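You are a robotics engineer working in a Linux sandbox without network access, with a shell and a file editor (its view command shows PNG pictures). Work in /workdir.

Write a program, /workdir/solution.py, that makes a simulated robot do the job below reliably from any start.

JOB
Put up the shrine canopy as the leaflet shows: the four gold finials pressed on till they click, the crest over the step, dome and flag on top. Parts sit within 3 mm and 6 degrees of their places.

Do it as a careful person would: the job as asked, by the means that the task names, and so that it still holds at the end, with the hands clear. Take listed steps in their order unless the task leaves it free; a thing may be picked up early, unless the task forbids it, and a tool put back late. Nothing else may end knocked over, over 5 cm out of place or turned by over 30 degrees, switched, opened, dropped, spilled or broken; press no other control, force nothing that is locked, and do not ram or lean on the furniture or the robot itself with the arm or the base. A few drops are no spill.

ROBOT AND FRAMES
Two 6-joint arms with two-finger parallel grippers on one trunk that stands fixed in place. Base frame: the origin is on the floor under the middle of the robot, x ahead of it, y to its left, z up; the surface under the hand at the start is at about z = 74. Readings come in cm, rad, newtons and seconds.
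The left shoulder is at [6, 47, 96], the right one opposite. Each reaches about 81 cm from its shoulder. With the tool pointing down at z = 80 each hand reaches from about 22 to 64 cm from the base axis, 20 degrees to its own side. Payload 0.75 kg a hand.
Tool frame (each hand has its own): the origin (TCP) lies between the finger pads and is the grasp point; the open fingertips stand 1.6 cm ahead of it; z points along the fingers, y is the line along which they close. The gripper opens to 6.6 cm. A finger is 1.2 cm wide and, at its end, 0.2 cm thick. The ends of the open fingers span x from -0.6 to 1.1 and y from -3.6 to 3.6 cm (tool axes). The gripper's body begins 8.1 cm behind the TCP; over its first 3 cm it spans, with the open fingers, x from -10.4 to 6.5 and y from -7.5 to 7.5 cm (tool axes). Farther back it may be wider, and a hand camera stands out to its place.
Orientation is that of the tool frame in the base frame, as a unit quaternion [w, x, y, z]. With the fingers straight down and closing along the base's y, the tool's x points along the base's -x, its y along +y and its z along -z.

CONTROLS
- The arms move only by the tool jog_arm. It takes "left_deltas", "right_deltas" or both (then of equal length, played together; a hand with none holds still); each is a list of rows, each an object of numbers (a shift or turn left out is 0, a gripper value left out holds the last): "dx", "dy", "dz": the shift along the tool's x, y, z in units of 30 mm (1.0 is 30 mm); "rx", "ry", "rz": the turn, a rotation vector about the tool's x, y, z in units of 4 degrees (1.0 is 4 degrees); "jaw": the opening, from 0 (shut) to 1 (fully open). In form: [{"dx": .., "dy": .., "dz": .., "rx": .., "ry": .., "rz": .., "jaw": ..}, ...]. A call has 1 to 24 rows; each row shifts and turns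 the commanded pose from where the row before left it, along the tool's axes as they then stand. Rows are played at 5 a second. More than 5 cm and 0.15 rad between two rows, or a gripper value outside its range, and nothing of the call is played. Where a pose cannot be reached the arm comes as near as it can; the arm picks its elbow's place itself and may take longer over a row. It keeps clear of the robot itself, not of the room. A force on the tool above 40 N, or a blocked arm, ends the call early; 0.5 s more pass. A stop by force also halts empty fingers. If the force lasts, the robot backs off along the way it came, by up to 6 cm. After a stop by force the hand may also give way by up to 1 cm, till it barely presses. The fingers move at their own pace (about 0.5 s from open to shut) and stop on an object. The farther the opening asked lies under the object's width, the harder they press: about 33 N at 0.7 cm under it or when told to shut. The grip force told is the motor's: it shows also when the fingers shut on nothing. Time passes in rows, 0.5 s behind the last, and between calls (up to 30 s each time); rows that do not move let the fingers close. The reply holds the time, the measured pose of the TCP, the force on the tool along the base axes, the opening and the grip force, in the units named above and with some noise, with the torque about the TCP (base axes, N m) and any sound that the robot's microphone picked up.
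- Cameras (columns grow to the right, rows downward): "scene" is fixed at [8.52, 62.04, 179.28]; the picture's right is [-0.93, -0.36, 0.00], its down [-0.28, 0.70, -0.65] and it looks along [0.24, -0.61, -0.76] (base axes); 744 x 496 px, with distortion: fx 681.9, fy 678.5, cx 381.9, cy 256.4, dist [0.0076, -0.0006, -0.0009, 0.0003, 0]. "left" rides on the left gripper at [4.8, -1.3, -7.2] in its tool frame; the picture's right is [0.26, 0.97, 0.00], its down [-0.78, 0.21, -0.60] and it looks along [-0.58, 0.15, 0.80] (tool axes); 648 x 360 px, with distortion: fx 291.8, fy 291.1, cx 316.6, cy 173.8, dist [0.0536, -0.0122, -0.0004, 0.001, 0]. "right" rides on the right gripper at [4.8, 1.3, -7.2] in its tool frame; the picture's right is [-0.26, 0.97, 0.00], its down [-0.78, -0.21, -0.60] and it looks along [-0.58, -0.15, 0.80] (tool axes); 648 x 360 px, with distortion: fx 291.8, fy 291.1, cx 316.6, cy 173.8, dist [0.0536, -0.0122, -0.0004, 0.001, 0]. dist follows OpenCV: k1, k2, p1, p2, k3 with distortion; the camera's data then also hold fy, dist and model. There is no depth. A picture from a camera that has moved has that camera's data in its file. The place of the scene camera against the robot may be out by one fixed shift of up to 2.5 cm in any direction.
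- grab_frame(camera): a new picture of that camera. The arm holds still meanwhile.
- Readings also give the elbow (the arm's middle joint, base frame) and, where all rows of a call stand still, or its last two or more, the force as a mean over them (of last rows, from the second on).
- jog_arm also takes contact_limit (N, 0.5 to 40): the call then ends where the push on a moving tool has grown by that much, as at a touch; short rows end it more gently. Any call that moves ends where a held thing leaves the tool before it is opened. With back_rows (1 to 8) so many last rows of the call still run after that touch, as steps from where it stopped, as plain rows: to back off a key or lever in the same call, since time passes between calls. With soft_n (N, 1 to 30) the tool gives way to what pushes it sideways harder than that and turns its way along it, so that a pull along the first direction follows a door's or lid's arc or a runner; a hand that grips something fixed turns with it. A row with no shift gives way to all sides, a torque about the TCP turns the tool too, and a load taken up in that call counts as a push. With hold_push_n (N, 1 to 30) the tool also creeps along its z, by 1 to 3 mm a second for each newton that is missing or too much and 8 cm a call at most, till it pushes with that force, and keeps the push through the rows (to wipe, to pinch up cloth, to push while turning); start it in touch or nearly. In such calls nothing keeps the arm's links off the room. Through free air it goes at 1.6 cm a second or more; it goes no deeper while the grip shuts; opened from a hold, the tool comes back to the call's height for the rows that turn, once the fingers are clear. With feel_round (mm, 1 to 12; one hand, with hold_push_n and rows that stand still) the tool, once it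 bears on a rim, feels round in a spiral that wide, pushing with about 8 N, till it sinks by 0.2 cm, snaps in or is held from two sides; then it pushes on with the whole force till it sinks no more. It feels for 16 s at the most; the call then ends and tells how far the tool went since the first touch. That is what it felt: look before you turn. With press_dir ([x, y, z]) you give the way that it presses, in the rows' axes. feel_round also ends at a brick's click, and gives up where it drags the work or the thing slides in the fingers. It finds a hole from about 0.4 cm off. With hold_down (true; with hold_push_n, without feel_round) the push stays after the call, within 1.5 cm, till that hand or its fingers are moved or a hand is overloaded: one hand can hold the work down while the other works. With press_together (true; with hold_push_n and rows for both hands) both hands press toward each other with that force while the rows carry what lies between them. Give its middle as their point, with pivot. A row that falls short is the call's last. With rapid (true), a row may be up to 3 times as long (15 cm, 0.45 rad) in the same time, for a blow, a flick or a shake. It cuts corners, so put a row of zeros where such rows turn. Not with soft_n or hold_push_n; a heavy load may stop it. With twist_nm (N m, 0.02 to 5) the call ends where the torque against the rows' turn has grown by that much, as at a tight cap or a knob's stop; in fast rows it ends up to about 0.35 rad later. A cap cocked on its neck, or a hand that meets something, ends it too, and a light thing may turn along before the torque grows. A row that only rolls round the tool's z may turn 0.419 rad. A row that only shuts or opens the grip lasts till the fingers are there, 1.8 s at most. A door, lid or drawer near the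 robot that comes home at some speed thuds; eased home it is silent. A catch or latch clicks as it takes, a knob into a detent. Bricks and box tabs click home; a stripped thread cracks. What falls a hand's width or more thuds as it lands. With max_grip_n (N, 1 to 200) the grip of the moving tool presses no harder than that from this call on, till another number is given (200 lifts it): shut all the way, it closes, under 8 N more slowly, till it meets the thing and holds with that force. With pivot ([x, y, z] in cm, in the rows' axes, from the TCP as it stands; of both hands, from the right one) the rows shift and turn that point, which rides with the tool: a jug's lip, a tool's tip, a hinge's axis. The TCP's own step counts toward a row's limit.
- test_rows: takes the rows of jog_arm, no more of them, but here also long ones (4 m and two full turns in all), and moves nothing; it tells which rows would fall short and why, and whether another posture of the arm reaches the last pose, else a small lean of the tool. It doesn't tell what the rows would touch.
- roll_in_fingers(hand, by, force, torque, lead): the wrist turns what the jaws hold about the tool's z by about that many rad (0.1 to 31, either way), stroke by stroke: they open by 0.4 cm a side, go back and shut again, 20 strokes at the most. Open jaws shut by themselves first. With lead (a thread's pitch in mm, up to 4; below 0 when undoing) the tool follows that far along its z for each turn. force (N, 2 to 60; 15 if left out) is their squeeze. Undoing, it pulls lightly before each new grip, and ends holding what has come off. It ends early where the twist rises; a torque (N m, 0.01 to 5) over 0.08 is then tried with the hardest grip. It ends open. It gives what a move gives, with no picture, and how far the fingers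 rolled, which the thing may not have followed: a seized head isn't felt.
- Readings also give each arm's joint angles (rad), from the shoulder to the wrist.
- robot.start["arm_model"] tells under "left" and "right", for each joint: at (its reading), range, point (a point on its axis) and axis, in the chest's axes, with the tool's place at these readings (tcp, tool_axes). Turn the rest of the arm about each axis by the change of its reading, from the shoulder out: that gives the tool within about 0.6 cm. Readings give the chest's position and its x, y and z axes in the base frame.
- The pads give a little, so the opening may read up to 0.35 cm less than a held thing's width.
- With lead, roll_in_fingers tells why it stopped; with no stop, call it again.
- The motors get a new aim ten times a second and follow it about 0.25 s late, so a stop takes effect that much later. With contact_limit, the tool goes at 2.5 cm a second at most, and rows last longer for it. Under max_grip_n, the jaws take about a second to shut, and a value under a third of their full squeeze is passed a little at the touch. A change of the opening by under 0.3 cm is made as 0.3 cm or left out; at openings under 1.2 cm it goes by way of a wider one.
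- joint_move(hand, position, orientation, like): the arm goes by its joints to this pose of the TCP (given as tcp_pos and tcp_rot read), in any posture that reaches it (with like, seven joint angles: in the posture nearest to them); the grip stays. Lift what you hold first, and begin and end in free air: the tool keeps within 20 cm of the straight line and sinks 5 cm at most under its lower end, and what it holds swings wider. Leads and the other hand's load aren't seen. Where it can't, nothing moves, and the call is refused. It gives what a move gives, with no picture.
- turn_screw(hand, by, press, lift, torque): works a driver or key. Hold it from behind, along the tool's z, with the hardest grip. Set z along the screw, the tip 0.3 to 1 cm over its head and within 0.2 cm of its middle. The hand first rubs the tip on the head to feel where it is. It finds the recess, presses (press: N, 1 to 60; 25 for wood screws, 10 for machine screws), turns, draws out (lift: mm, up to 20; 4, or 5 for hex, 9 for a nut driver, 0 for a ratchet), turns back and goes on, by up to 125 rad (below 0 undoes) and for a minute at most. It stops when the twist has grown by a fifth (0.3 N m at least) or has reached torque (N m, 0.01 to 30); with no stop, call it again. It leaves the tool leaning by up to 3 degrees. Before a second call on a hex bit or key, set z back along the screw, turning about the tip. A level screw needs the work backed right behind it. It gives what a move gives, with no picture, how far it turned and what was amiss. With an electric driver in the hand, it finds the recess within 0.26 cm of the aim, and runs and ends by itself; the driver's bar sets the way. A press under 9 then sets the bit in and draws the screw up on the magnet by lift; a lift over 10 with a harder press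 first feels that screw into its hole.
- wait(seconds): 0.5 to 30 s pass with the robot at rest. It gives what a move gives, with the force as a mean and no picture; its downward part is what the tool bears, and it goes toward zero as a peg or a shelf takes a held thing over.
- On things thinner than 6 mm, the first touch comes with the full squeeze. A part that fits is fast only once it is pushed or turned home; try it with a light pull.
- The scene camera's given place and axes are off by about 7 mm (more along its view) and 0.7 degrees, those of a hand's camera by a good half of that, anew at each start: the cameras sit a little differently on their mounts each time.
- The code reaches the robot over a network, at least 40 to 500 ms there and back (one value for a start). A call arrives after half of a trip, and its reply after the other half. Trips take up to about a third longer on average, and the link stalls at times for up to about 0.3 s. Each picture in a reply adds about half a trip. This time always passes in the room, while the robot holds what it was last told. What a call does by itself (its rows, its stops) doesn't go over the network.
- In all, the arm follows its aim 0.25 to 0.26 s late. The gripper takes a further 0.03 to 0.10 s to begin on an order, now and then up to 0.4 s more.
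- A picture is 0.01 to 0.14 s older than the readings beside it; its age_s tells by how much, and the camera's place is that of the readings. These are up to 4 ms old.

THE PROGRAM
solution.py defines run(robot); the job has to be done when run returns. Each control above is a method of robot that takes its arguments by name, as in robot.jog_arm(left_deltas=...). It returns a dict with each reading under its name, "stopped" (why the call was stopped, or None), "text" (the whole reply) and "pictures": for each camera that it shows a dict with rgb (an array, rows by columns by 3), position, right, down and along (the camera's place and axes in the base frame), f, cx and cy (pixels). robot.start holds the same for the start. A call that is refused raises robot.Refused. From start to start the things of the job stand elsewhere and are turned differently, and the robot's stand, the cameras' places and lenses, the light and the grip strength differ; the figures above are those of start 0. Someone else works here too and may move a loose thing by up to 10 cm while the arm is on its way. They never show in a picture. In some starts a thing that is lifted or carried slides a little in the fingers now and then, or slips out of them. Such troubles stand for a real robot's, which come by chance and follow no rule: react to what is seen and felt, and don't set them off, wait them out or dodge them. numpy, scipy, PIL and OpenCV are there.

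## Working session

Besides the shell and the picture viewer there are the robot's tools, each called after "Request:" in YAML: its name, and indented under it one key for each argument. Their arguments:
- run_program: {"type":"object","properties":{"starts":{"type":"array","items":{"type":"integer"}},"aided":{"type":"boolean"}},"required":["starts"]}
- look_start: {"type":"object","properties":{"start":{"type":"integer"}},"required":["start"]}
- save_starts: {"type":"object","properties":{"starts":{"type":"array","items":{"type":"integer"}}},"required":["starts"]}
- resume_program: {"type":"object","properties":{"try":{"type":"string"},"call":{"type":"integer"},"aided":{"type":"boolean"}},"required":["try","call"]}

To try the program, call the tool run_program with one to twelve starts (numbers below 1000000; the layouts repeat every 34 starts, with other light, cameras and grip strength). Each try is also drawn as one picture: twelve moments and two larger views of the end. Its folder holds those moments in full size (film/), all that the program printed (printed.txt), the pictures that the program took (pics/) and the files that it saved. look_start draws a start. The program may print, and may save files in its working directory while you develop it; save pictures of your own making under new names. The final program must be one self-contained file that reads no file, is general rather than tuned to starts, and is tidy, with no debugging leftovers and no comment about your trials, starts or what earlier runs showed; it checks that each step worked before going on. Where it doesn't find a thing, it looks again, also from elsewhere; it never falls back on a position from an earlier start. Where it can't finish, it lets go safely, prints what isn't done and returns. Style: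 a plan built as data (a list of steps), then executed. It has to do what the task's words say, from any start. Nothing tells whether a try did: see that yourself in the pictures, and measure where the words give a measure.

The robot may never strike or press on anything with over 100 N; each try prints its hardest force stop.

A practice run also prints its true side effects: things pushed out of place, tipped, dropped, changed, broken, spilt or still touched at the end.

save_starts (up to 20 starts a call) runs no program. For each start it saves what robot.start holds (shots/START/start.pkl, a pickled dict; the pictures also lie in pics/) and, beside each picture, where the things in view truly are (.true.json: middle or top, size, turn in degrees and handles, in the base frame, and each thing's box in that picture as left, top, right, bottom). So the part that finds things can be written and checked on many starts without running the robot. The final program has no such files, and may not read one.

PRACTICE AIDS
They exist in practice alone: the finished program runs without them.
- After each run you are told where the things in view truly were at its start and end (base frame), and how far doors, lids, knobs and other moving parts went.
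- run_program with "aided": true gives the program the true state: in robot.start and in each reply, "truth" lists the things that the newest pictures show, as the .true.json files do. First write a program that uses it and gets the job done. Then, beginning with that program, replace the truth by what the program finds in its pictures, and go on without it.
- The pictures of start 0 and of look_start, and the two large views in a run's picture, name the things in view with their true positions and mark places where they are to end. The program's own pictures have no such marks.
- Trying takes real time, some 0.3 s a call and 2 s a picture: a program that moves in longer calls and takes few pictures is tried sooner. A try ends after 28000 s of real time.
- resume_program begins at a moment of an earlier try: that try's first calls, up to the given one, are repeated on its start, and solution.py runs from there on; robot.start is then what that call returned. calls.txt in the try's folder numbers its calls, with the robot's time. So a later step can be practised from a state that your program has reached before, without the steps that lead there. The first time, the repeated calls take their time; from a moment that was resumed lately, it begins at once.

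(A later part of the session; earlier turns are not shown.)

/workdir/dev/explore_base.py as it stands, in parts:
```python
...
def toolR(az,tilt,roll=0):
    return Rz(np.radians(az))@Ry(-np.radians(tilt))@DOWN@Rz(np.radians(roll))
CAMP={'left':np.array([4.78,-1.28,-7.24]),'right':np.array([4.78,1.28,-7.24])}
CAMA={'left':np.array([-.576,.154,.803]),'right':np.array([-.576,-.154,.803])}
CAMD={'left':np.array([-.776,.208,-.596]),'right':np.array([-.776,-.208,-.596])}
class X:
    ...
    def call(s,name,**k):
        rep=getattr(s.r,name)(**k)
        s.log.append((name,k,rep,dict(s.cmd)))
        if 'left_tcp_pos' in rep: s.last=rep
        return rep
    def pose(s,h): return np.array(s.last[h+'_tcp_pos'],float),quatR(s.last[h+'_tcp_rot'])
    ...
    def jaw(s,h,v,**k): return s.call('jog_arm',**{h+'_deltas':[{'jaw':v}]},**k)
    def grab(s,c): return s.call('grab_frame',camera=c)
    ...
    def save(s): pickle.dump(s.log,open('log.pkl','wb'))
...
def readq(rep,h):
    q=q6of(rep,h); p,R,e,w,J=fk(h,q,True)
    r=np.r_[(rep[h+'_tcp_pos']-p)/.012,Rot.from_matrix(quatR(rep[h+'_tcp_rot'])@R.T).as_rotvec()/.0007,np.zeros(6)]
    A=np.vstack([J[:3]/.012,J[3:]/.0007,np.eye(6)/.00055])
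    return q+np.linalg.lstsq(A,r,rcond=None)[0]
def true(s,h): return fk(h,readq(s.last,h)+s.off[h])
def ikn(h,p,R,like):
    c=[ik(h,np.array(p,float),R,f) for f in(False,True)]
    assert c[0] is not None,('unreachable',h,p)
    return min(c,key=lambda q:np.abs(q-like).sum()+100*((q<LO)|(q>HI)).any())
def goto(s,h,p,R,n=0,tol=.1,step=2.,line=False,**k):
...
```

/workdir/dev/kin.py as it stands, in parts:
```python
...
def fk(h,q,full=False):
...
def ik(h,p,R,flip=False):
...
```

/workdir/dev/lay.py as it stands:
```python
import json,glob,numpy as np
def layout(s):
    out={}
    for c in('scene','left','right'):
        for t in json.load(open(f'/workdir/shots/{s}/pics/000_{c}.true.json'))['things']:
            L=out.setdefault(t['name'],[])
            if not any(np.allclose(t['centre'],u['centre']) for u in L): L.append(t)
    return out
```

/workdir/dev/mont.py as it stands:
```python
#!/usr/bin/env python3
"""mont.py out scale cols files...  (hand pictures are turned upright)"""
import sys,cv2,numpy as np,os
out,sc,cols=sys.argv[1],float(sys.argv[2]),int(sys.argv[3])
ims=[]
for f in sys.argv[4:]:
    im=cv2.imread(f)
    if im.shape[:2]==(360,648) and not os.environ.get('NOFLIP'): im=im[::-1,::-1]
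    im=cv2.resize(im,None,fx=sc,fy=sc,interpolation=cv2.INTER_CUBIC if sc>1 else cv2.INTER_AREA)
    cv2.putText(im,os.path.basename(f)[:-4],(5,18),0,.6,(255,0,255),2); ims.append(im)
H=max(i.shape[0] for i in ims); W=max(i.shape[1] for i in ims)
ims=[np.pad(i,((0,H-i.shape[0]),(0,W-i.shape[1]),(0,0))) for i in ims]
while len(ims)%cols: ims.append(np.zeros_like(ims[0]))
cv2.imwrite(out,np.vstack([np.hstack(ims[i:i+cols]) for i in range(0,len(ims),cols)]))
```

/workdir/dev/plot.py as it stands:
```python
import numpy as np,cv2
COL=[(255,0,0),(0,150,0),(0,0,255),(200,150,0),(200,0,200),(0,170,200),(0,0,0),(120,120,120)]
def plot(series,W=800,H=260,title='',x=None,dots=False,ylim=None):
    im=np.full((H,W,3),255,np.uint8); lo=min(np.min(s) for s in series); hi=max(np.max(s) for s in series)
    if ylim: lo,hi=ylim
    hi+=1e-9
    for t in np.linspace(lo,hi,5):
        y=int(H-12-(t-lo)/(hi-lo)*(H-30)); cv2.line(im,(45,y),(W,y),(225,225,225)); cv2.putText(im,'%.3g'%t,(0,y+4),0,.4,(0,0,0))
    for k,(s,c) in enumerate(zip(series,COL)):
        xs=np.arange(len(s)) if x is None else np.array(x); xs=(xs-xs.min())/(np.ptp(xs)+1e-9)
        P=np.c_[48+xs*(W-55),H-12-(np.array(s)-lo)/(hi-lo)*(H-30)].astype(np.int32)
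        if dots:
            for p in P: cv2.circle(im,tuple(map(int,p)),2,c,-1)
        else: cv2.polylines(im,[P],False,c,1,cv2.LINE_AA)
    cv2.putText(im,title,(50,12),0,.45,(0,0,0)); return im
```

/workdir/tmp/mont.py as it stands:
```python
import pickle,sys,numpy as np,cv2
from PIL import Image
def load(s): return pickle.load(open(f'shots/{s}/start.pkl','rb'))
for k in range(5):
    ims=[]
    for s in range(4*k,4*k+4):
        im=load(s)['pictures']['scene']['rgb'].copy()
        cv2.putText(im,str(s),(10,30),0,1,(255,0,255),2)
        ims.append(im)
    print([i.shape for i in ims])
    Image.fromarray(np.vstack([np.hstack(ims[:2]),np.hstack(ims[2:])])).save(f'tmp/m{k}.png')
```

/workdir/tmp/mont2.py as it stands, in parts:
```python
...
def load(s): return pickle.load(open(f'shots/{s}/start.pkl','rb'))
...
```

View /workdir/tmp/m1.png

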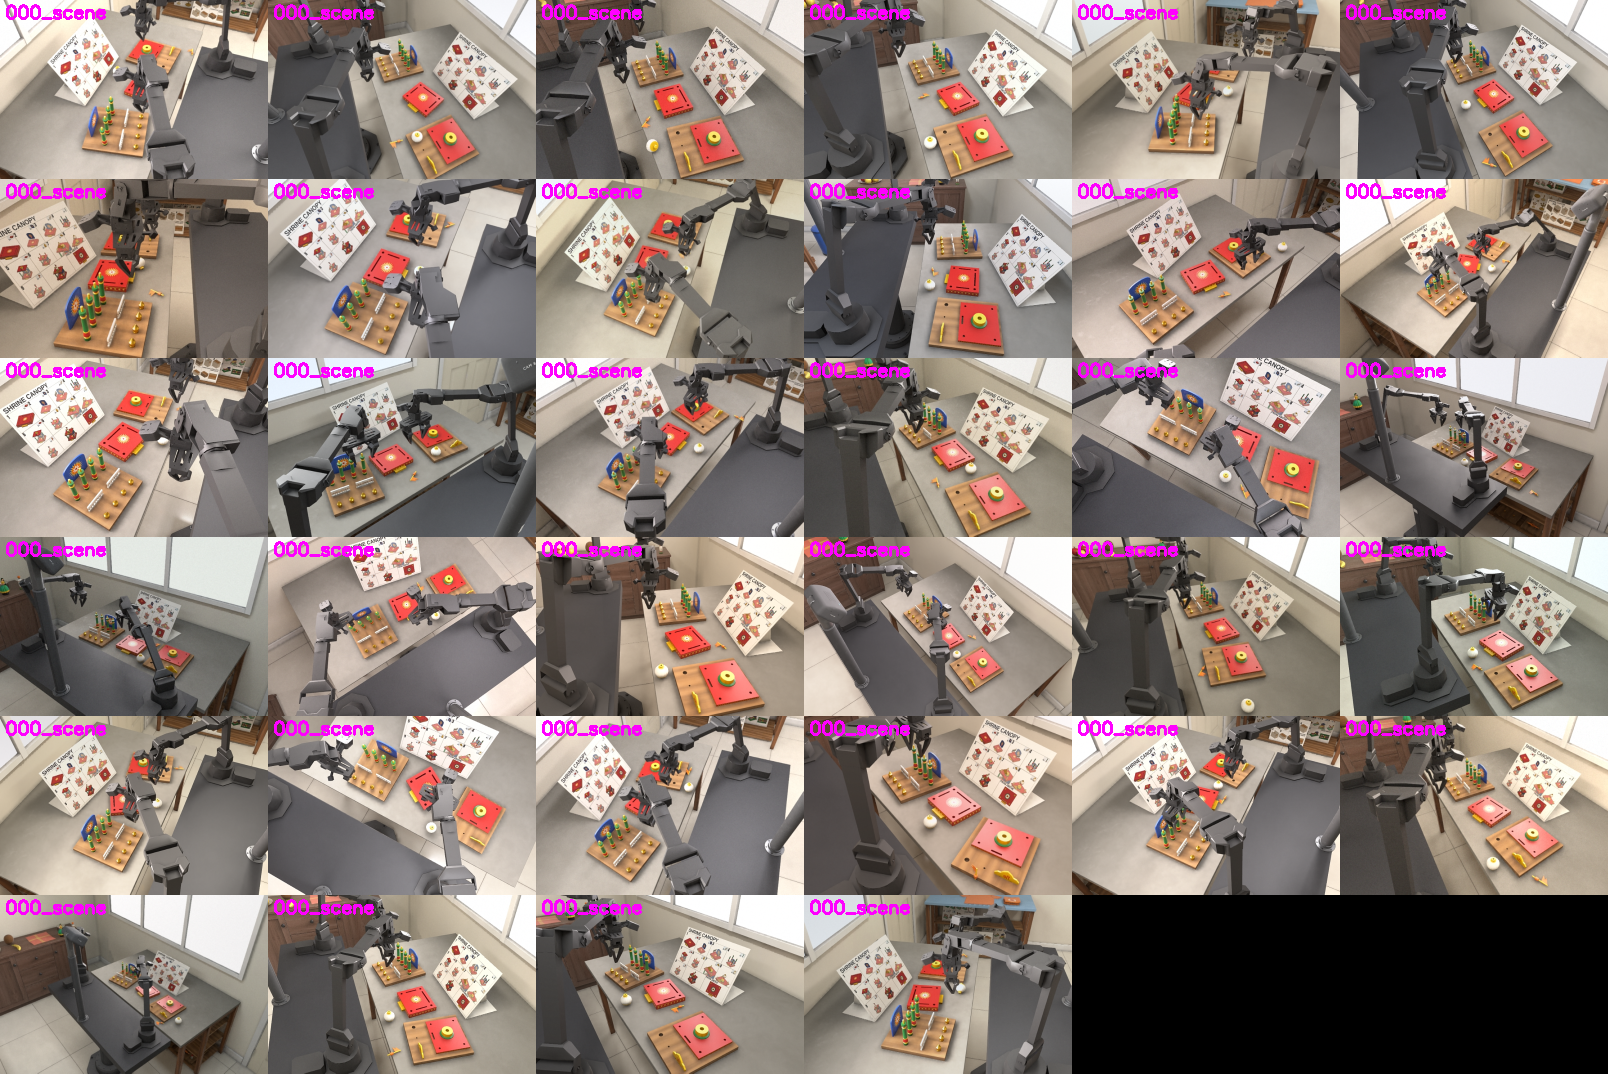

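```bash
cd /workdir && ls tmp; cat tmp/c1.py; ls runs/008_start18; head -c 1500 runs/008_start18/printed.txt; python3 - <<'E'
import pickle,numpy as np,sys
sys.path.insert(0,'dev')
from vis0 import *
from lay import *
d=pickle.load(open('tmp/c1.pkl','rb')); print(d[18][0])
for k,v in layout(18).items():
    for t in v: print(k,t['centre'],t['size'],t['yaw'],t['tilt'])
E
```

```text
a.png
an1.py
an2.py
b.png
c1.pkl
c1.py
c2.py
f1.py
f2.py
f3.py
f4.py
f5.py
g1.py
g2.pkl
g2.py
m0.png
m1.png
m2.png
m3.png
m4.png
mont.py
mont2.py
n0.png
n1.png
import sys; sys.path.insert(0,'/workdir/dev')
from vis0 import *
out={}
for s in (18,6,30,21):
    V=views(f'runs/006_start{s}/log.pkl'); log=pickle.load(open(f'runs/006_start{s}/log.pkl','rb'))
    t=[t for t in log[0][2]['truth'] if t['name']=='canopy plinth'][0]
    PL=T(Rz(np.radians(t['yaw'])),t['centre'])@T(p=(0,.9,1.4)); E=plinthE(); D=[]
    for v in V:
        coarse(v,PL); n,r=fit(v,PL,E,(12,8,5,5,3,2,2))
        h=v.h; tp=T(quatR(v.rep[h+'_tcp_rot']),v.rep[h+'_tcp_pos']); d=lg(inv(tp)@v.T@inv(v.T0)@tp)
        if s==18: print(h,n,round(r,2),tp[:3,:3]@d[:3],np.degrees(tp[:3,:3]@d[3:]))
        if r<.2 and n>150: D.append(dict(h=h,q=q6of(v.rep,h),tp=tp,T0=v.T0,T=v.T,qc=ik(h,*v.cmd[h]),F=v.rep[h+'_contact_force']))
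    out[s]=(PL,D); print(s,len(D),len(V))
pickle.dump(out,open('tmp/c1.pkl','wb'))
calls.txt
film
film.png
log.pkl
pics
printed.txt
solution.py
1 right goto [ 35. -27. 102.] err [-0.08 -0.2   0.17] [1.1 0.1 0.1] [10.1, 7.3, 3.7] 6.59
2 left goto [ 35.  30. 104.] err [ 0.01 -0.03 -0.18] [ 0.3  0.3 -0.1] [-7.2, 5.7, -5.4] 6.59
24 left goto [32.4 23.3 90.4] err [ 0.02  0.14 -0.06] [0.5 0.1 0.2] [2.3, -0.2, 5.7] 3.26
32 left goto [32.4 23.3 78.4] err [-0.13  0.13 -0.16] [0.3 0.2 0.1] [-2.6, 3.6, -0.6] 3.26
40 left goto [32.4 23.3 90.4] err [0.03 0.04 0.07] [ 0.2 -0.1 -0.2] [-0.3, -0.9, -7.6] 1.96
42 left goto [32.  4. 98.] err [ 0.11  0.05 -0.58] [ 0.8  0.2 -0.3] [-7.1, 14.0, -4.6] 1.96
43 right goto [31.2  0.1 98.8] err [-0.19 -0.11  0.44] [ 0.1 -0.2  0.1] [1.0, 1.3, 5.1] 6.55
46 right goto [29.3  0.4 97.5] err [ 0.   -0.04  0.46] [ 0.3 -0.2  0. ] [1.3, 2.0, 4.8] 6.55
49 right goto [ 35. -27. 102.] err [-0.2   0.01 -0.06] [ 1.1 -0.3  0. ] [0.3, 0.6, -7.6] 6.55
50 left goto [30.  14.  88.5] err [-0.07  0.26 -0.22] [ 0.6 -0.  -0. ] [5.9, -10.1, -2.2] 1.96
54 left goto [30.  14.  76.5] err [ 0.09  0.11 -0.19] [0.3 0.  0.1] [0.9, -2.8, 3.9] 1.96
62 left goto [30.  14.  94.5] err [ 0.05  0.13 -0.33] [ 0.6 -0.2  0. ] [-0.1, 1.2, -7.1] 6.59
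64 left goto [46.9 24.1 94. ] err [-0.1   0.07 -0.02] [ 0.2  0.3 -0.2] [-12.7, 6.6, -3.1] 3.29
71 left goto [46.9 24.1 86. ] err [-0.22  0.02 -0.57] [0.3 0.7 0.1] [10.0, -6.0, -3.5] 3.29
77 left goto [46.9 24.1 94. ] err [ 0.    0.05 -0.73] [0.4 0.5 0.1] [0.1, 0.1, -7.7] 1.63
79 left goto [ 32.   4. 106.] err [ 0.03 -0.16 -0.63] [0.8 0.2 0.1] [-9.1, 16.1, -10.0] 1.63
80 right goto [31.2  0.[[ 0.052  0.999  0.    44.199]
 [-0.999  0.052  0.     2.947]
 [ 0.     0.     1.    76.8  ]
 [ 0.     0.     0.     1.   ]]
canopy plinth [43.3, 2.9, 75.4] [19.0, 17.8, 2.8] -87.0 0
pillar [45.9, 40.9, 82.4] [2.2, 2.2, 15.6] -87.0 0
pillar [46.3, 35.3, 82.4] [2.2, 2.2, 15.6] -87.0 0
pillar [46.6, 29.7, 82.4] [2.2, 2.2, 15.6] -87.0 0
pillar [46.9, 24.1, 82.4] [2.2, 2.2, 15.6] -87.0 0
back screen [53.4, 32.9, 80.7] [12.0, 0.6, 12.2] -87.0 0
side railing [38.6, 38.0, 77.2] [8.8, 0.6, 5.2] -87.0 0
side railing [39.3, 26.1, 77.2] [8.8, 0.6, 5.2] -87.0 0
canopy roof [50.1, -27.0, 77.7] [19.0, 16.0, 3.4] -87.0 0
dome [33.7, -11.9, 77.1] [5.5, 5.5, 6.2] -87.0 0
saffron flag [56.1, -9.7, 74.4] [4.0, 1.3, 6.9] 81.0 96
crest [35.9, -34.3, 77.6] [8.4, 0.6, 5.2] -87.0 0
gold finial [31.5, 40.0, 77.7] [2.1, 2.1, 3.4] -87.0 0
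gold finial [31.8, 34.4, 77.7] [2.1, 2.1, 3.4] -87.0 0
gold finial [32.1, 28.9, 77.7] [2.1, 2.1, 3.4] -87.0 0
gold finial [32.4, 23.3, 77.7] [2.1, 2.1, 3.4] -87.0 0
```

```bash
cd /workdir && sed -n '/^X.true=true/,$p' runs/008_start18/solution.py; grep -n "joint_move" -r runs/*/calls.txt | head -3
```

```text
X.true=true; X.goto=goto; X.bias=bias
def run(robot):
    x=X(robot); x.q={h:ik(h,*x.pose(h)) for h in('left','right')}
    x.off={'left':np.radians([-.2,.5,-.5,-.4,2.2,-2.9]),'right':np.radians([.4,.6,-1.1,-1.3,1.5,2.2])}
    try: go(x)
    finally: x.save()
def camat(x,h,tgt,dist,az,tilt,roll=0):
    R=toolR(az,tilt,roll); d=CAMA[h]-.2*CAMD[h]; d/=np.linalg.norm(d)
    x.goto(h,np.array(tgt)-R@(d*dist+CAMP[h]),R); x.call('wait',seconds=.5); x.grab(h)
def pick(x,h,p,R,jaw=.5,up=12):
    p=np.array(p); x.jaw(h,jaw)
    x.goto(h,p+[0,0,up],R); x.goto(h,p,R,n=4,line=True); x.grab(h); x.jaw(h,0); x.grab(h); x.goto(h,p+[0,0,up],R,line=True); x.grab(h)
def drop(x,h,p,R):
    x.goto(h,np.array(p)+[0,0,12],R); x.goto(h,p,R,line=True); x.jaw(h,1); x.goto(h,np.array(p)+[0,0,18],R,line=True)
def go(x):
    L,Rr='left','right'
    x.goto(Rr,[35,-27,102],toolR(0,0))
    x.goto(L,[35,30,104],toolR(0,0))
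    for g in(1,.6,.3,0,1):
        x.call('jog_arm',left_deltas=[{'jaw':g}],right_deltas=[{'jaw':g}]); x.call('wait',seconds=1); x.grab(L); x.grab(Rr)
    def show(p,R,tgt,dist,other=Rr,h=L,az=80):
        x.goto(h,p,R)
        camat(x,other,tgt,dist,az,53); camat(x,other,tgt,dist,az-np.sign(az)*25,70)
        x.goto(other,[35,27*-SG[other],102],toolR(0,0))
    # finial
    pick(x,L,[32.4,23.3,78.4],toolR(0,0)); show([32,4,98],toolR(-20,0),[32,4,96.5],13); drop(x,L,[30,14,76.5],toolR(0,0))
    # pillar
    pick(x,L,[46.9,24.1,86],toolR(3,0),up=8); show([32,4,106],toolR(-20,0),[32,4,96],13); x.goto(L,[32,4,96],toolR(-20,0)); x.grab(L)
    x.goto(L,[32,4,100],toolR(-20,0)); camat(x,Rr,[32,4,96],24,80,53); x.goto(Rr,[35,-27,102],toolR(0,0))
    drop(x,L,[42,57,86],toolR(0,0))
    # railing
    pick(x,L,[39.3,26.1,80.2],toolR(3,0,90),jaw=.4); show([32,4,100],toolR(-10,0),[32,4,97],14); drop(x,L,[30,53,81],toolR(0,0,90))
    # screen
    pick(x,L,[53.4,32.9,86.5],toolR(3,0,90),jaw=.4,up=16); show([32,4,104],toolR(-10,0),[32,4,97],20); camat(x,Rr,[32,4,94],14,80,53); x.goto(Rr,[35,-27,102],toolR(0,0)); drop(x,L,[50,65,88],toolR(0,0,90))
    x.goto(L,[35,27,102],toolR(0,0))
    # crest, dome
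    pick(x,Rr,[35.9,-34.3,79.6],toolR(3,0,90),jaw=.4); show([32,-4,100],toolR(10,0),[32,-4,97.5],14,L,Rr,-80); drop(x,Rr,[35,-55,80],toolR(0,0,90))
    pick(x,Rr,[33.7,-11.9,77.9],toolR(45,0),jaw=1); show([32,-4,100],toolR(70,0),[32,-4,99],14,L,Rr,-80); drop(x,Rr,[45,-55,78.2],toolR(0,0))
```

```bash
cd /workdir && cat > dev/e18.py <<'E'
def run(robot):
    x=X(robot); x.q={h:ik(h,*x.pose(h)) for h in('left','right')}
    x.off={'left':np.radians([-.2,.5,-.5,-.4,2.2,-2.9]),'right':np.radians([.4,.6,-1.1,-1.3,1.5,2.2])}
    try: go(x)
    finally: x.save()
L,Rr='left','right'
PL=lambda a,b,c=0:np.array([44.199+.052*a+.999*b,2.947-.999*a+.052*b,76.8+c])
def camat(x,h,tgt,dist,az,tilt,roll=0):
    R=toolR(az,tilt,roll); d=CAMA[h]-.2*CAMD[h]; d/=np.linalg.norm(d)
    x.goto(h,np.array(tgt)-R@(d*dist+CAMP[h]),R); x.call('wait',seconds=.5); x.grab(h)
def pick(x,h,p,R,jaw=.5,up=12):
    p=np.array(p); x.jaw(h,jaw)
    x.goto(h,p+[0,0,up],R); x.goto(h,p,R,n=4,line=True); x.jaw(h,0); x.goto(h,p+[0,0,up],R,line=True)
def jm(x,h,q):
    p,R=fk(h,q); w=Rot.from_matrix(R).as_quat()[[3,0,1,2]]; t=x.last['clock']
    rep=x.call('joint_move',hand=h,position=[float(v) for v in p],orientation=[float(v) for v in w],like=[float(v) for v in np.insert(q,2,0)])
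    x.q[h]=np.array(q); x.cmd[h]=fk(h,q)
    print('jm dt %.1f'%(rep['clock']-t),'q-read mrad',((q-readq(rep,h))*1000).round(1),rep['stopped']); return rep
def shift(x,h,d,n=1,extra=[],**k):
    R=x.cmd[h][1]; v=R.T@np.array(d,float)/3/n
    rep=x.call('jog_arm',**{h+'_deltas':[dict(dx=float(v[0]),dy=float(v[1]),dz=float(v[2]))]*n+extra},**k)
    if rep['stopped']: x.cmd[h]=x.pose(h)
    else: x.cmd[h]=(x.cmd[h][0]+d,R)
    x.q[h]=ikn(h,*x.cmd[h],x.q[h]); return rep
def tail(rep): return ' | '.join(l for l in rep['text'].split('\n') if not l.startswith(('left_','right_','chest','clock')))
E
cat > tmp/go.py <<'E'
def go(x):
    x.goto(Rr,[35,-27,102],toolR(0,0))
    q=ikn(L,[35,30,104],toolR(0,0),x.q[L]); rep=jm(x,L,q); print(rep['text'])
    for d in([0,0,-1],[0,0,-.3],[0,0,-.1],[.1,0,0],[0,0,0],[0,5,0]):
        q=ikn(L,fk(L,q)[0]+d,toolR(0,0),q)
        try: jm(x,L,q)
        except x.r.Refused as e: print('refused',e)
    pick(x,L,[46.9,24.1,86],toolR(3,0),up=8)
    R=toolR(-20,0); H=PL(-7.4,-5.9)
    x.goto(L,H+[0,0,16],R); camat(x,Rr,H+[0,0,1],14,60,70)
    for mode in('plain','feel'):
      for k,d in enumerate([(0,0),(.2,0),(-.2,0),(0,.2),(0,-.2),(.4,0),(0,.4),(-.3,-.3)]):
        jm(x,L,ikn(L,H+[*d,14],R,x.q[L])-x.off[L])
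        x.goto(L,H+[*d,11.9],R,n=4)
        if k==0: x.grab(Rr)
        t=x.last['clock']
        if mode=='plain': rep=shift(x,L,[0,0,-3.],8)
        else: rep=x.call('jog_arm',left_deltas=[{}]*4,hold_push_n=8,feel_round=5)
        print('  >>',mode,d,'tip',(x.true(L)[0]-H-[0,0,11.4]).round(2),'F',rep['left_contact_force'],'dt %.1f'%(rep['clock']-t),rep['stopped'],tail(rep))
        if k<2: x.grab(Rr)
        x.cmd[L]=x.pose(L) if mode=='feel' else x.cmd[L]
        shift(x,L,[0,0,4.],4)
E
cat dev/kin.py dev/explore_base.py dev/e18.py tmp/go.py > solution.py
```

```text
(no output)
```

Request:
run_program:
  starts: [18]
  aided: true

```text
start 18: the program ran to its end; ended at 297 s after 156 calls; force stops 0; side effects: makhar plinth is still touched; makhar pillar is still touched; picture: runs/011_start18/film.png
truly, at the start (base frame, cm): canopy plinth middle [43.3, 2.9, 75.4], turned -87.0 degrees; pillar middle [45.9, 40.9, 82.4], turned -87.0 degrees; pillar middle [46.3, 35.3, 82.4], turned -87.0 degrees; pillar middle [46.6, 29.7, 82.4], turned -87.0 degrees; pillar middle [46.9, 24.1, 82.4], turned -87.0 degrees; back screen middle [53.4, 32.9, 80.7], turned -87.0 degrees; side railing middle [38.6, 38.0, 77.2], turned -87.0 degrees; side railing middle [39.3, 26.1, 77.2], turned -87.0 degrees; canopy roof middle [50.1, -27.0, 77.7], turned -87.0 degrees; dome middle [33.7, -11.9, 77.1], turned -87.0 degrees; saffron flag middle [56.1, -9.7, 74.4], turned 81.0 degrees; crest middle [35.9, -34.3, 77.6], turned -87.0 degrees; gold finial middle [31.5, 40.0, 77.7], turned -87.0 degrees; gold finial middle [31.8, 34.4, 77.7], turned -87.0 degrees; gold finial middle [32.1, 28.9, 77.7], turned -87.0 degrees; gold finial middle [32.4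, 23.3, 77.7], turned -87.0 degrees
truly, at the end (base frame, cm): canopy plinth middle [43.6, 2.9, 75.4], turned -88.0 degrees; pillar middle [45.9, 40.9, 82.4], turned -87.0 degrees; pillar middle [46.3, 35.3, 82.4], turned -87.0 degrees; pillar middle [46.6, 29.7, 82.4], turned -87.0 degrees; pillar middle [36.5, 9.8, 85.6], turned -125.0 degrees; back screen middle [53.4, 32.9, 80.7], turned -87.0 degrees; side railing middle [38.6, 38.0, 77.2], turned -87.0 degrees; side railing middle [39.3, 26.1, 77.2], turned -87.0 degrees; canopy roof middle [50.1, -27.0, 77.7], turned -87.0 degrees; dome middle [33.7, -11.9, 77.1], turned -87.0 degrees; saffron flag middle [56.1, -9.7, 74.4], turned 81.0 degrees; crest middle [35.9, -34.3, 77.6], turned -87.0 degrees; gold finial middle [31.5, 40.0, 77.7], turned -87.0 degrees; gold finial middle [31.8, 34.4, 77.7], turned -87.0 degrees; gold finial middle [32.1, 28.9, 77.7], turned -87.0 degrees; gold finial middle [32.4, 23.3, 77.7], turned -87.0 degrees
 from two sides; the commanded pose is now the measured one
jm dt 1.0 q-read mrad [ -2.1 -31.2  -8.6  -0.    1.4   2.4] None
118 left goto [37.7 10.  88.7] err [-0.03  0.07 -0.21] [0.4 0.2 0.1] [0.7, 0.2, -6.4] 1.59
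  >> feel (-0.2, 0) tip [ 0.61 -1.08 -3.6 ] F [2.2, -1.9, 4.6] dt 12.6 stopped in row 4 (left hand): it sank and bears again, or is held from two sides; the commanded pose is now the measured one left joints allow a turn about the tool's z of: [3.491, -2.443] | the left tool went since the first touch: [0.03, -0.21, -0.61] | stopped in row 4 (left hand): it sank and bears again, or is held from two sides; the commanded pose is now the measured one
jm dt 1.0 q-read mrad [ -2.5 -46.  -15.9  -2.3   9.8   0.1] None
124 left goto [37.9 10.2 88.7] err [ 0.09  0.02 -0.04] [-0.  -0.2 -0.1] [12.0, -11.8, -0.8] 1.59
  >> feel (0, 0.2) tip [-0.37 -0.85 -3.9 ] F [11.5, -12.3, 11.2] dt 18.0 None left joints allow a turn about the tool's z of: [3.491, -2.443] | the left tool went since the first touch: [-1.01, -0.37, -0.24]
jm dt 1.1 q-read mrad [ -2.3 -31.9 -12.4   2.    2.8  -4.8] None
132 left goto [37.9  9.8 88.7] err [-0.02  0.19 -0.17] [ 0.2  0.3 -0.1] [0.4, -1.5, -6.2] 1.59
  >> feel (0, -0.2) tip [ 1.59 -0.14 -3.91] F [-0.5, -1.6, 12.3] dt 19.3 None left joints allow a turn about the tool's z of: [3.491, -2.443] | the left tool went since the first touch: [0.96, 0.57, -0.01]
jm dt 1.1 q-read mrad [  3.5 -44.3 -18.7  -2.2  10.7   1.8] None
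140 left goto [38.3 10.  88.7] err [ 0.03 -0.05  0.13] [-0.3 -0.2 -0.1] [1.5, -1.8, -5.8] 1.59
  >> feel (0.4, 0) tip [ 2.08 -0.18 -3.91] F [-3.0, 1.9, 12.9] dt 19.4 None left joints allow a turn about the tool's z of: [3.491, -2.443] | the left tool went since the first touch: [0.88, 0.65, -0.01]
jm dt 1.0 q-read mrad [  3.1 -45.6 -10.7  -1.9  11.3   4.9] None
148 left goto [37.9 10.4 88.7] err [-0.01  0.11 -0.04] [-0.1  0.2 -0.3] [1.3, -0.6, -5.5] 1.59
  >> feel (0, 0.4) tip [ 1.78  0.23 -3.92] F [-7.8, 6.5, 10.2] dt 19.5 None left joints allow a turn about the tool's z of: [3.491, -2.443] | the left tool went since the first touch: [0.96, 0.58, 0.0]
jm dt 1.0 q-read mrad [  1.8 -45.2 -16.2  -0.4   8.6   3.6] None
154 left goto [37.6  9.7 88.7] err [ 0.01  0.06 -0.05] [-0.  -0.2 -0. ] [10.3, -11.2, -2.9] 1.59
  >> feel (-0.3, -0.3) tip [-0.79 -1.19 -3.9 ] F [8.5, -9.8, 12.5] dt 16.1 None left joints allow a turn about the tool's z of: [3.665, -2.443] | the left tool went since the first touch: [-1.02, -0.25, 0.0]
```

```bash
cd /workdir && cut -c1-330 runs/011_start18/printed.txt | sed "s/left joints allow a turn about the tool's z of: \[[^]]*\]//" | grep -v '^jm dt 1.[01] q' | head -75; ls runs/011_start18/pics | grep png | tr '\n' ' '; python3 dev/mont.py tmp/m1.png 0.8 3 $(ls runs/011_start18/pics/*_right.png | tail -n +2)
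```

```text
1 right goto [ 35. -27. 102.] err [-0.08 -0.2   0.17] [1.1 0.1 0.1] [10.1, 7.3, 3.7] 6.59
jm dt 1.3 q-read mrad [  5.5  -0.2 -13.8  -1.6   0.5   6. ] None
clock: 5.5
left_tcp_pos: [34.82, 30.28, 103.57]
left_tcp_rot: [-0.006, 0.0, 1.0, 0.003]
left_contact_force: [-7.2, 5.2, -5.6]
left_moment: [-0.13, -0.28, -0.01]
left_finger_gap: 6.59
left_finger_force: 0.1
left_joint angles: [0.525, -0.075, 0.0, 1.738, 0.002, 1.491, 0.524]
left_elbow: [9.2, 45.1, 126.4]
right_tcp_pos: [34.78, -27.17, 101.9]
right_tcp_rot: [0.0, -0.014, 1.0, 0.024]
right_contact_force: [10.8, 8.4, 2.6]
right_moment: [-0.2, 0.19, 0.01]
right_finger_gap: 6.59
right_finger_force: 0.1
right_joint angles: [0.581, -0.04, 0.0, 1.758, 0.04, 1.4, 0.546]
right_elbow: [10.02, -44.39, 126.23]
chest position: [0.0, -0.01, 96.0]
chest axes: [[1.0, 0.0, 0.0], [0.0, 1.0, 0.0], [0.0, 0.0, 1.0]]
jm dt 0.9 q-read mrad [ 3.5 -1.8  4.  -1.9 -7.7  4.6] None
jm dt 0.9 q-read mrad [ 3.2 -3.7  6.  -2.  -8.6  4.5] None
jm dt 0.9 q-read mrad [ 3.4 -3.3  3.8 -1.3 -8.6  4.6] None
jm dt 0.9 q-read mrad [ 2.  -0.1 -0.7 -1.9 -6.1  3.2] None
jm dt 0.9 q-read mrad [ 1.7 -0.5 -1.1 -1.4 -6.1  3. ] None
10 left goto [46.9 24.1 94. ] err [-0.28 -0.1  -0.8 ] [ 0.6  1.1 -0.2] [-10.6, 7.0, -1.7] 3.29
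17 left goto [46.9 24.1 86. ] err [-0.15 -0.05 -0.31] [ 0.1  0.4 -0.1] [8.5, -4.7, -3.7] 3.29
21 left goto [46.9 24.1 94. ] err [-0.15  0.04 -1.04] [ 0.5  1.  -0. ] [-1.6, 0.0, -6.7] 1.63
22 left goto [37.9 10.  92.8] err [ 0.03  0.16 -0.88] [ 1.   0.8 -0.1] [-5.0, 6.9, 1.1] 1.63
24 right goto [35.   5.5 78.7] err [-0.    0.15  0.33] [ 0.1 -0.  -0.2] [1.7, 1.2, 4.0] 6.59
jm dt 1.2 q-read mrad [-0.1 -6.3  3.1 -0.2 -9.3  6.4] None
32 left goto [37.9 10.  88.7] err [ 0.07  0.02 -0.43] [0.5 0.1 0. ] [1.7, -3.0, -4.1] 1.63
  >> plain (0, 0) tip [ 0.68 -0.45 -0.34] F [8.1, -6.5, 15.1] dt 2.5 None 
jm dt 0.9 q-read mrad [ -2.7 -20.2 -15.4   1.8   8.1  -3.4] None
42 left goto [38.1 10.  88.7] err [ 0.03  0.1  -0.34] [0.  0.6 0. ] [-0.4, -1.3, -1.4] 1.63
  >> plain (0.2, 0) tip [ 0.82 -0.51 -0.46] F [6.0, -6.1, 16.8] dt 2.3 None 
jm dt 0.9 q-read mrad [  3.1 -38.4  -2.4  -0.4   6.6   3. ] None
51 left goto [37.7 10.  88.7] err [-0.01 -0.06 -0.04] [-0.1 -0.2 -0. ] [1.1, -1.6, -6.6] 1.63
  >> plain (-0.2, 0) tip [-0.01 -0.33 -0.47] F [2.9, -4.2, 3.7] dt 2.2 None 
jm dt 0.9 q-read mrad [ -2.6 -10.6 -13.9  -0.4   6.9  -2.8] None
59 left goto [37.9 10.2 88.7] err [-0.01  0.12 -0.36] [ 0.4  0.2 -0. ] [4.1, -4.4, -5.0] 1.63
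  >> plain (0, 0.2) tip [ 0.07  0.08 -0.91] F [3.8, -4.1, 3.6] dt 2.2 None 
jm dt 0.9 q-read mrad [  4.6  -5.6 -12.9  -3.2   3.4   4.2] None
67 left goto [37.9  9.8 88.7] err [ 0.07 -0.04 -0.41] [ 0.2  0.3 -0. ] [-0.9, 1.0, -6.9] 1.63
  >> plain (0, -0.2) tip [ 0.47 -0.78 -0.48] F [8.4, -9.6, 9.9] dt 2.3 None 
jm dt 0.9 q-read mrad [ -1.7 -12.8 -12.4  -2.9   5.3  -1.3] None
75 left goto [38.3 10.  88.7] err [-0.08  0.04 -0.54] [ 0.5  0.6 -0.1] [5.8, -7.5, -2.7] 1.63
  >> plain (0.4, 0) tip [ 0.87 -0.38 -0.57] F [7.7, -9.3, 12.7] dt 2.3 None 
jm dt 0.9 q-read mrad [  3.6 -42.6   0.1  -1.8   7.5   2.3] None
83 left goto [37.9 10.4 88.7] err [ 0.02 -0.03  0.07] [-0.  -0.2  0.2] [-1.1, 3.0, -6.6] 1.59
  >> plain (0, 0.4) tip [ 0.18 -0.   -0.31] F [2.8, -3.2, 4.7] dt 2.3 None 
91 left goto [37.6  9.7 88.7] err [-0.03 -0.   -0.48] [ 0.5  0.4 -0.1] [0.1, 1.0, -6.0] 1.59
  >> plain (-0.3, -0.3) tip [ 0.19 -0.81 -0.59] F [8.0, -9.4, 13.0] dt 2.3 None 
99 left goto [37.9 10.  88.7] err [ 0.11 -0.09 -0.07] [-0.3  0.   0.1] [9.9, -12.8, -1.1] 1.59
  >> feel (0, 0) tip [ 0.24 -0.82 -1.37] F [-0.7, 0.6, 3.0] dt 9.9 stopped in row 4 (left hand): it sank and bears again, or is held from two sides; the commanded pose is now the measured one  | the left tool went since the first touch: [-0.41, -0.19, -0.78] | stoppe
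jm dt 0.9 q-read mrad [ -4.4  -6.9 -14.2   1.9   7.4  -8.7] None
109 left goto [38.1 10.  88.7] err [-0.01  0.02 -0.22] [-0.2  0.   0.1] [11.8, -13.6, -0.7] 1.59
  >> feel (0.2, 0) tip [ 0.03 -0.88 -2.99] F [1.3, -0.5, 2.7] dt 18.7 stopped in row 4 (left hand): it sank and bears again, or is held from two sides; the commanded pose is now the measured one  | the left tool went since the first touch: [-0.72, -0.4, -1.62] | stop
118 left goto [37.7 10.  88.7] err [-0.03  0.07 -0.21] [0.4 0.2 0.1] [0.7, 0.2, -6.4] 1.59
  >> feel (-0.2, 0) tip [ 0.61 -1.08 -3.6 ] F [2.2, -1.9, 4.6] dt 12.6 stopped in row 4 (left hand): it sank and bears again, or is held from two sides; the commanded pose is now the measured one  | the left tool went since the first touch: [0.03, -0.21, -0.61] | sto
124 left goto [37.9 10.2 88.7] err [ 0.09  0.02 -0.04] [-0.  -0.2 -0.1] [12.0, -11.8, -0.8] 1.59
  >> feel (0, 0.2) tip [-0.37 -0.85 -3.9 ] F [11.5, -12.3, 11.2] dt 18.0 None  | the left tool went since the first touch: [-1.01, -0.37, -0.24]
132 left goto [37.9  9.8 88.7] err [-0.02  0.19 -0.17] [ 0.2  0.3 -0.1] [0.4, -1.5, -6.2] 1.59
  >> feel (0, -0.2) tip [ 1.59 -0.14 -3.91] F [-0.5, -1.6, 12.3] dt 19.3 None  | the left tool went since the first touch: [0.96, 0.57, -0.01]
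140 left goto [38.3 10.  88.7] err [ 0.03 -0.05  0.13] [-0.3 -0.2 -0.1] [1.5, -1.8, -5.8] 1.59
  >> feel (0.4, 0) tip [ 2.08 -0.18 -3.91] F [-3.0, 1.9, 12.9] dt 19.4 None  | the left tool went since the first touch: [0.88, 0.65, -0.01]
148 left goto [37.9 10.4 88.7] err [-0.01  0.11 -0.04] [-0.1  0.2 -0.3] [1.3, -0.6, -5.5] 1.59
  >> feel (0, 0.4) tip [ 1.78  0.23 -3.92] F [-7.8, 6.5, 10.2] dt 19.5 None  | the left tool went since the first touch: [0.96, 0.58, 0.0]
154 left goto [37.6  9.7 88.7] err [ 0.01  0.06 -0.05] [-0.  -0.2 -0. ] [10.3, -11.2, -2.9] 1.59
  >> feel (-0.3, -0.3) tip [-0.79 -1.19 -3.9 ] F [8.5, -9.8, 12.5] dt 16.1 None  | the left tool went since the first touch: [-1.02, -0.25, 0.0]
000_left.png 000_right.png 000_scene.png 032_right.png 040_right.png 043_right.png 053_right.png 120_right.png 123_right.png 134_right.png 
```

View /workdir/tmp/m1.png

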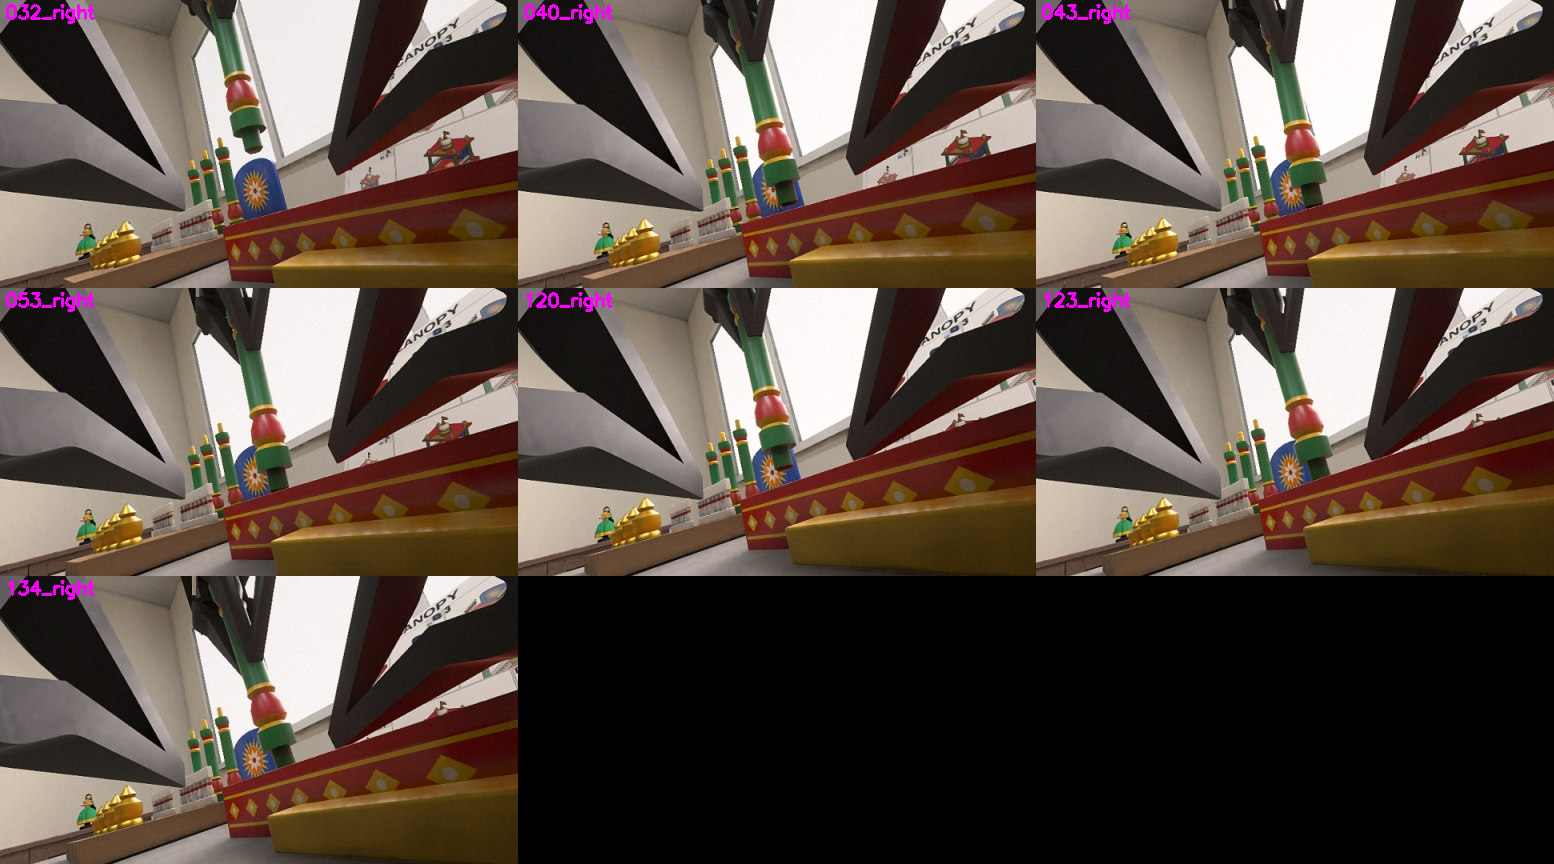

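```bash
cd /workdir
cat > tmp/go.py <<'E'
def jq(x,h,q):
    p,R=fk(h,q); w=Rot.from_matrix(R).as_quat()[[3,0,1,2]]
    rep=x.call('joint_move',hand=h,position=[float(v) for v in p],orientation=[float(v) for v in w],like=[float(v) for v in np.insert(q,2,0)])
    x.q[h]=np.array(q); x.cmd[h]=fk(h,q); x.rec.append((q.copy(),rep)); return rep
def go(x):
    x.rec=[]
    x.goto(L,[35,35,102],toolR(0,0))
    q0=ikn(Rr,[42,-15,90],toolR(30,25,20),x.q[Rr]); jq(x,Rr,q0)
    for j,st in enumerate([2,6,3,2,2,2]):
        for k in list(range(1,8))+list(range(6,-8,-1))+list(range(-6,1)):
            q=q0.copy(); q[j]+=k*st/1000; jq(x,Rr,q)
    for k in range(12): jq(x,Rr,q0)
    pickle.dump(x.rec,open('rec.pkl','wb'))
E
cat dev/kin.py dev/explore_base.py dev/e18.py tmp/go.py > solution.py
```

```text
(no output)
```

Request:
run_program:
  starts: [18]
  aided: true

```text
start 18: the program ran to its end; ended at 162 s after 182 calls; force stops 0; side effects: none; picture: runs/012_start18/film.png
truly, at the start (base frame, cm): canopy plinth middle [43.3, 2.9, 75.4], turned -87.0 degrees; pillar middle [45.9, 40.9, 82.4], turned -87.0 degrees; pillar middle [46.3, 35.3, 82.4], turned -87.0 degrees; pillar middle [46.6, 29.7, 82.4], turned -87.0 degrees; pillar middle [46.9, 24.1, 82.4], turned -87.0 degrees; back screen middle [53.4, 32.9, 80.7], turned -87.0 degrees; side railing middle [38.6, 38.0, 77.2], turned -87.0 degrees; side railing middle [39.3, 26.1, 77.2], turned -87.0 degrees; canopy roof middle [50.1, -27.0, 77.7], turned -87.0 degrees; dome middle [33.7, -11.9, 77.1], turned -87.0 degrees; saffron flag middle [56.1, -9.7, 74.4], turned 81.0 degrees; crest middle [35.9, -34.3, 77.6], turned -87.0 degrees; gold finial middle [31.5, 40.0, 77.7], turned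 -87.0 degrees; gold finial middle [31.8, 34.4, 77.7], turned -87.0 degrees; gold finial middle [32.1, 28.9, 77.7], turned -87.0 degrees; gold finial middle [32.4, 23.3, 77.7], turned -87.0 degrees
truly, at the end (base frame, cm): canopy plinth middle [43.3, 2.9, 75.4], turned -87.0 degrees; pillar middle [45.9, 40.9, 82.4], turned -87.0 degrees; pillar middle [46.3, 35.3, 82.4], turned -87.0 degrees; pillar middle [46.6, 29.7, 82.4], turned -87.0 degrees; pillar middle [46.9, 24.1, 82.4], turned -87.0 degrees; back screen middle [53.4, 32.9, 80.7], turned -87.0 degrees; side railing middle [38.6, 38.0, 77.2], turned -87.0 degrees; side railing middle [39.3, 26.1, 77.2], turned -87.0 degrees; canopy roof middle [50.1, -27.0, 77.7], turned -87.0 degrees; dome middle [33.7, -11.9, 77.1], turned -87.0 degrees; saffron flag middle [56.1, -9.7, 74.4], turned 81.0 degrees; crest middle [35.9, -34.3, 77.6], turned -87.0 degrees; gold finial middle [31.5, 40.0, 77.7], turned -87.0 degrees; gold finial middle [31.8, 34.4, 77.7], turned -87.0 degrees; gold finial middle [32.1, 28.9, 77.7], turned -87.0 degrees; gold finial middle [32.4, 23.3, 77.7], turned -87.0 degrees
1 left goto [ 35.  35. 102.] err [-0.11 -0.01 -0.  ] [ 0.1  0.5 -0.1] [-7.8, 2.7, -3.0] 6.59
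```

```bash
cd /workdir && cat > tmp/h1.py <<'E'
import sys; sys.path.insert(0,'dev')
exec(open('dev/kin.py').read()); exec(open('dev/explore_base.py').read())
from plot import *
import glob
np.set_printoptions(precision=2,suppress=True,linewidth=200)
rec=pickle.load(open(sorted(glob.glob('runs/*/rec.pkl'))[-1],'rb')); h='right'
C=np.array([r[0] for r in rec]); Q=np.array([readq(r[1],h) for r in rec])
tau=np.array([ (fk(h,q,True)[4]*np.r_[[.01]*3,[1]*3][:,None]).T@np.r_[r[1][h+'_contact_force'],r[1][h+'_moment']] for q,r in zip(Q,rec)])
ims=[plot([(C[:,j]-C[0,j])*1000,(Q[:,j]-C[0,j])*1000],W=1100,H=190,title='joint %d'%j) for j in range(6)]
cv2.imwrite('tmp/m1.png',np.vstack(ims))
for j in range(6):
    A=np.c_[(C-Q)[:,j],np.ones(len(C))]; k=np.linalg.lstsq(A,tau[:,j],rcond=None)[0]; print(j,k,np.std(A@k-tau[:,j]))
E
python3 tmp/h1.py
```

```text
0 [-83.16   0.01] 0.3683154979253278
1 [-52.65  -0.95] 0.7425316035218634
2 [-369.93   -1.6 ] 1.3403570369174072
3 [-4.55 -0.01] 0.08766621272143602
4 [-54.22  -0.27] 0.8854253059463812
5 [-5.44  0.01] 0.04043630182221309
```

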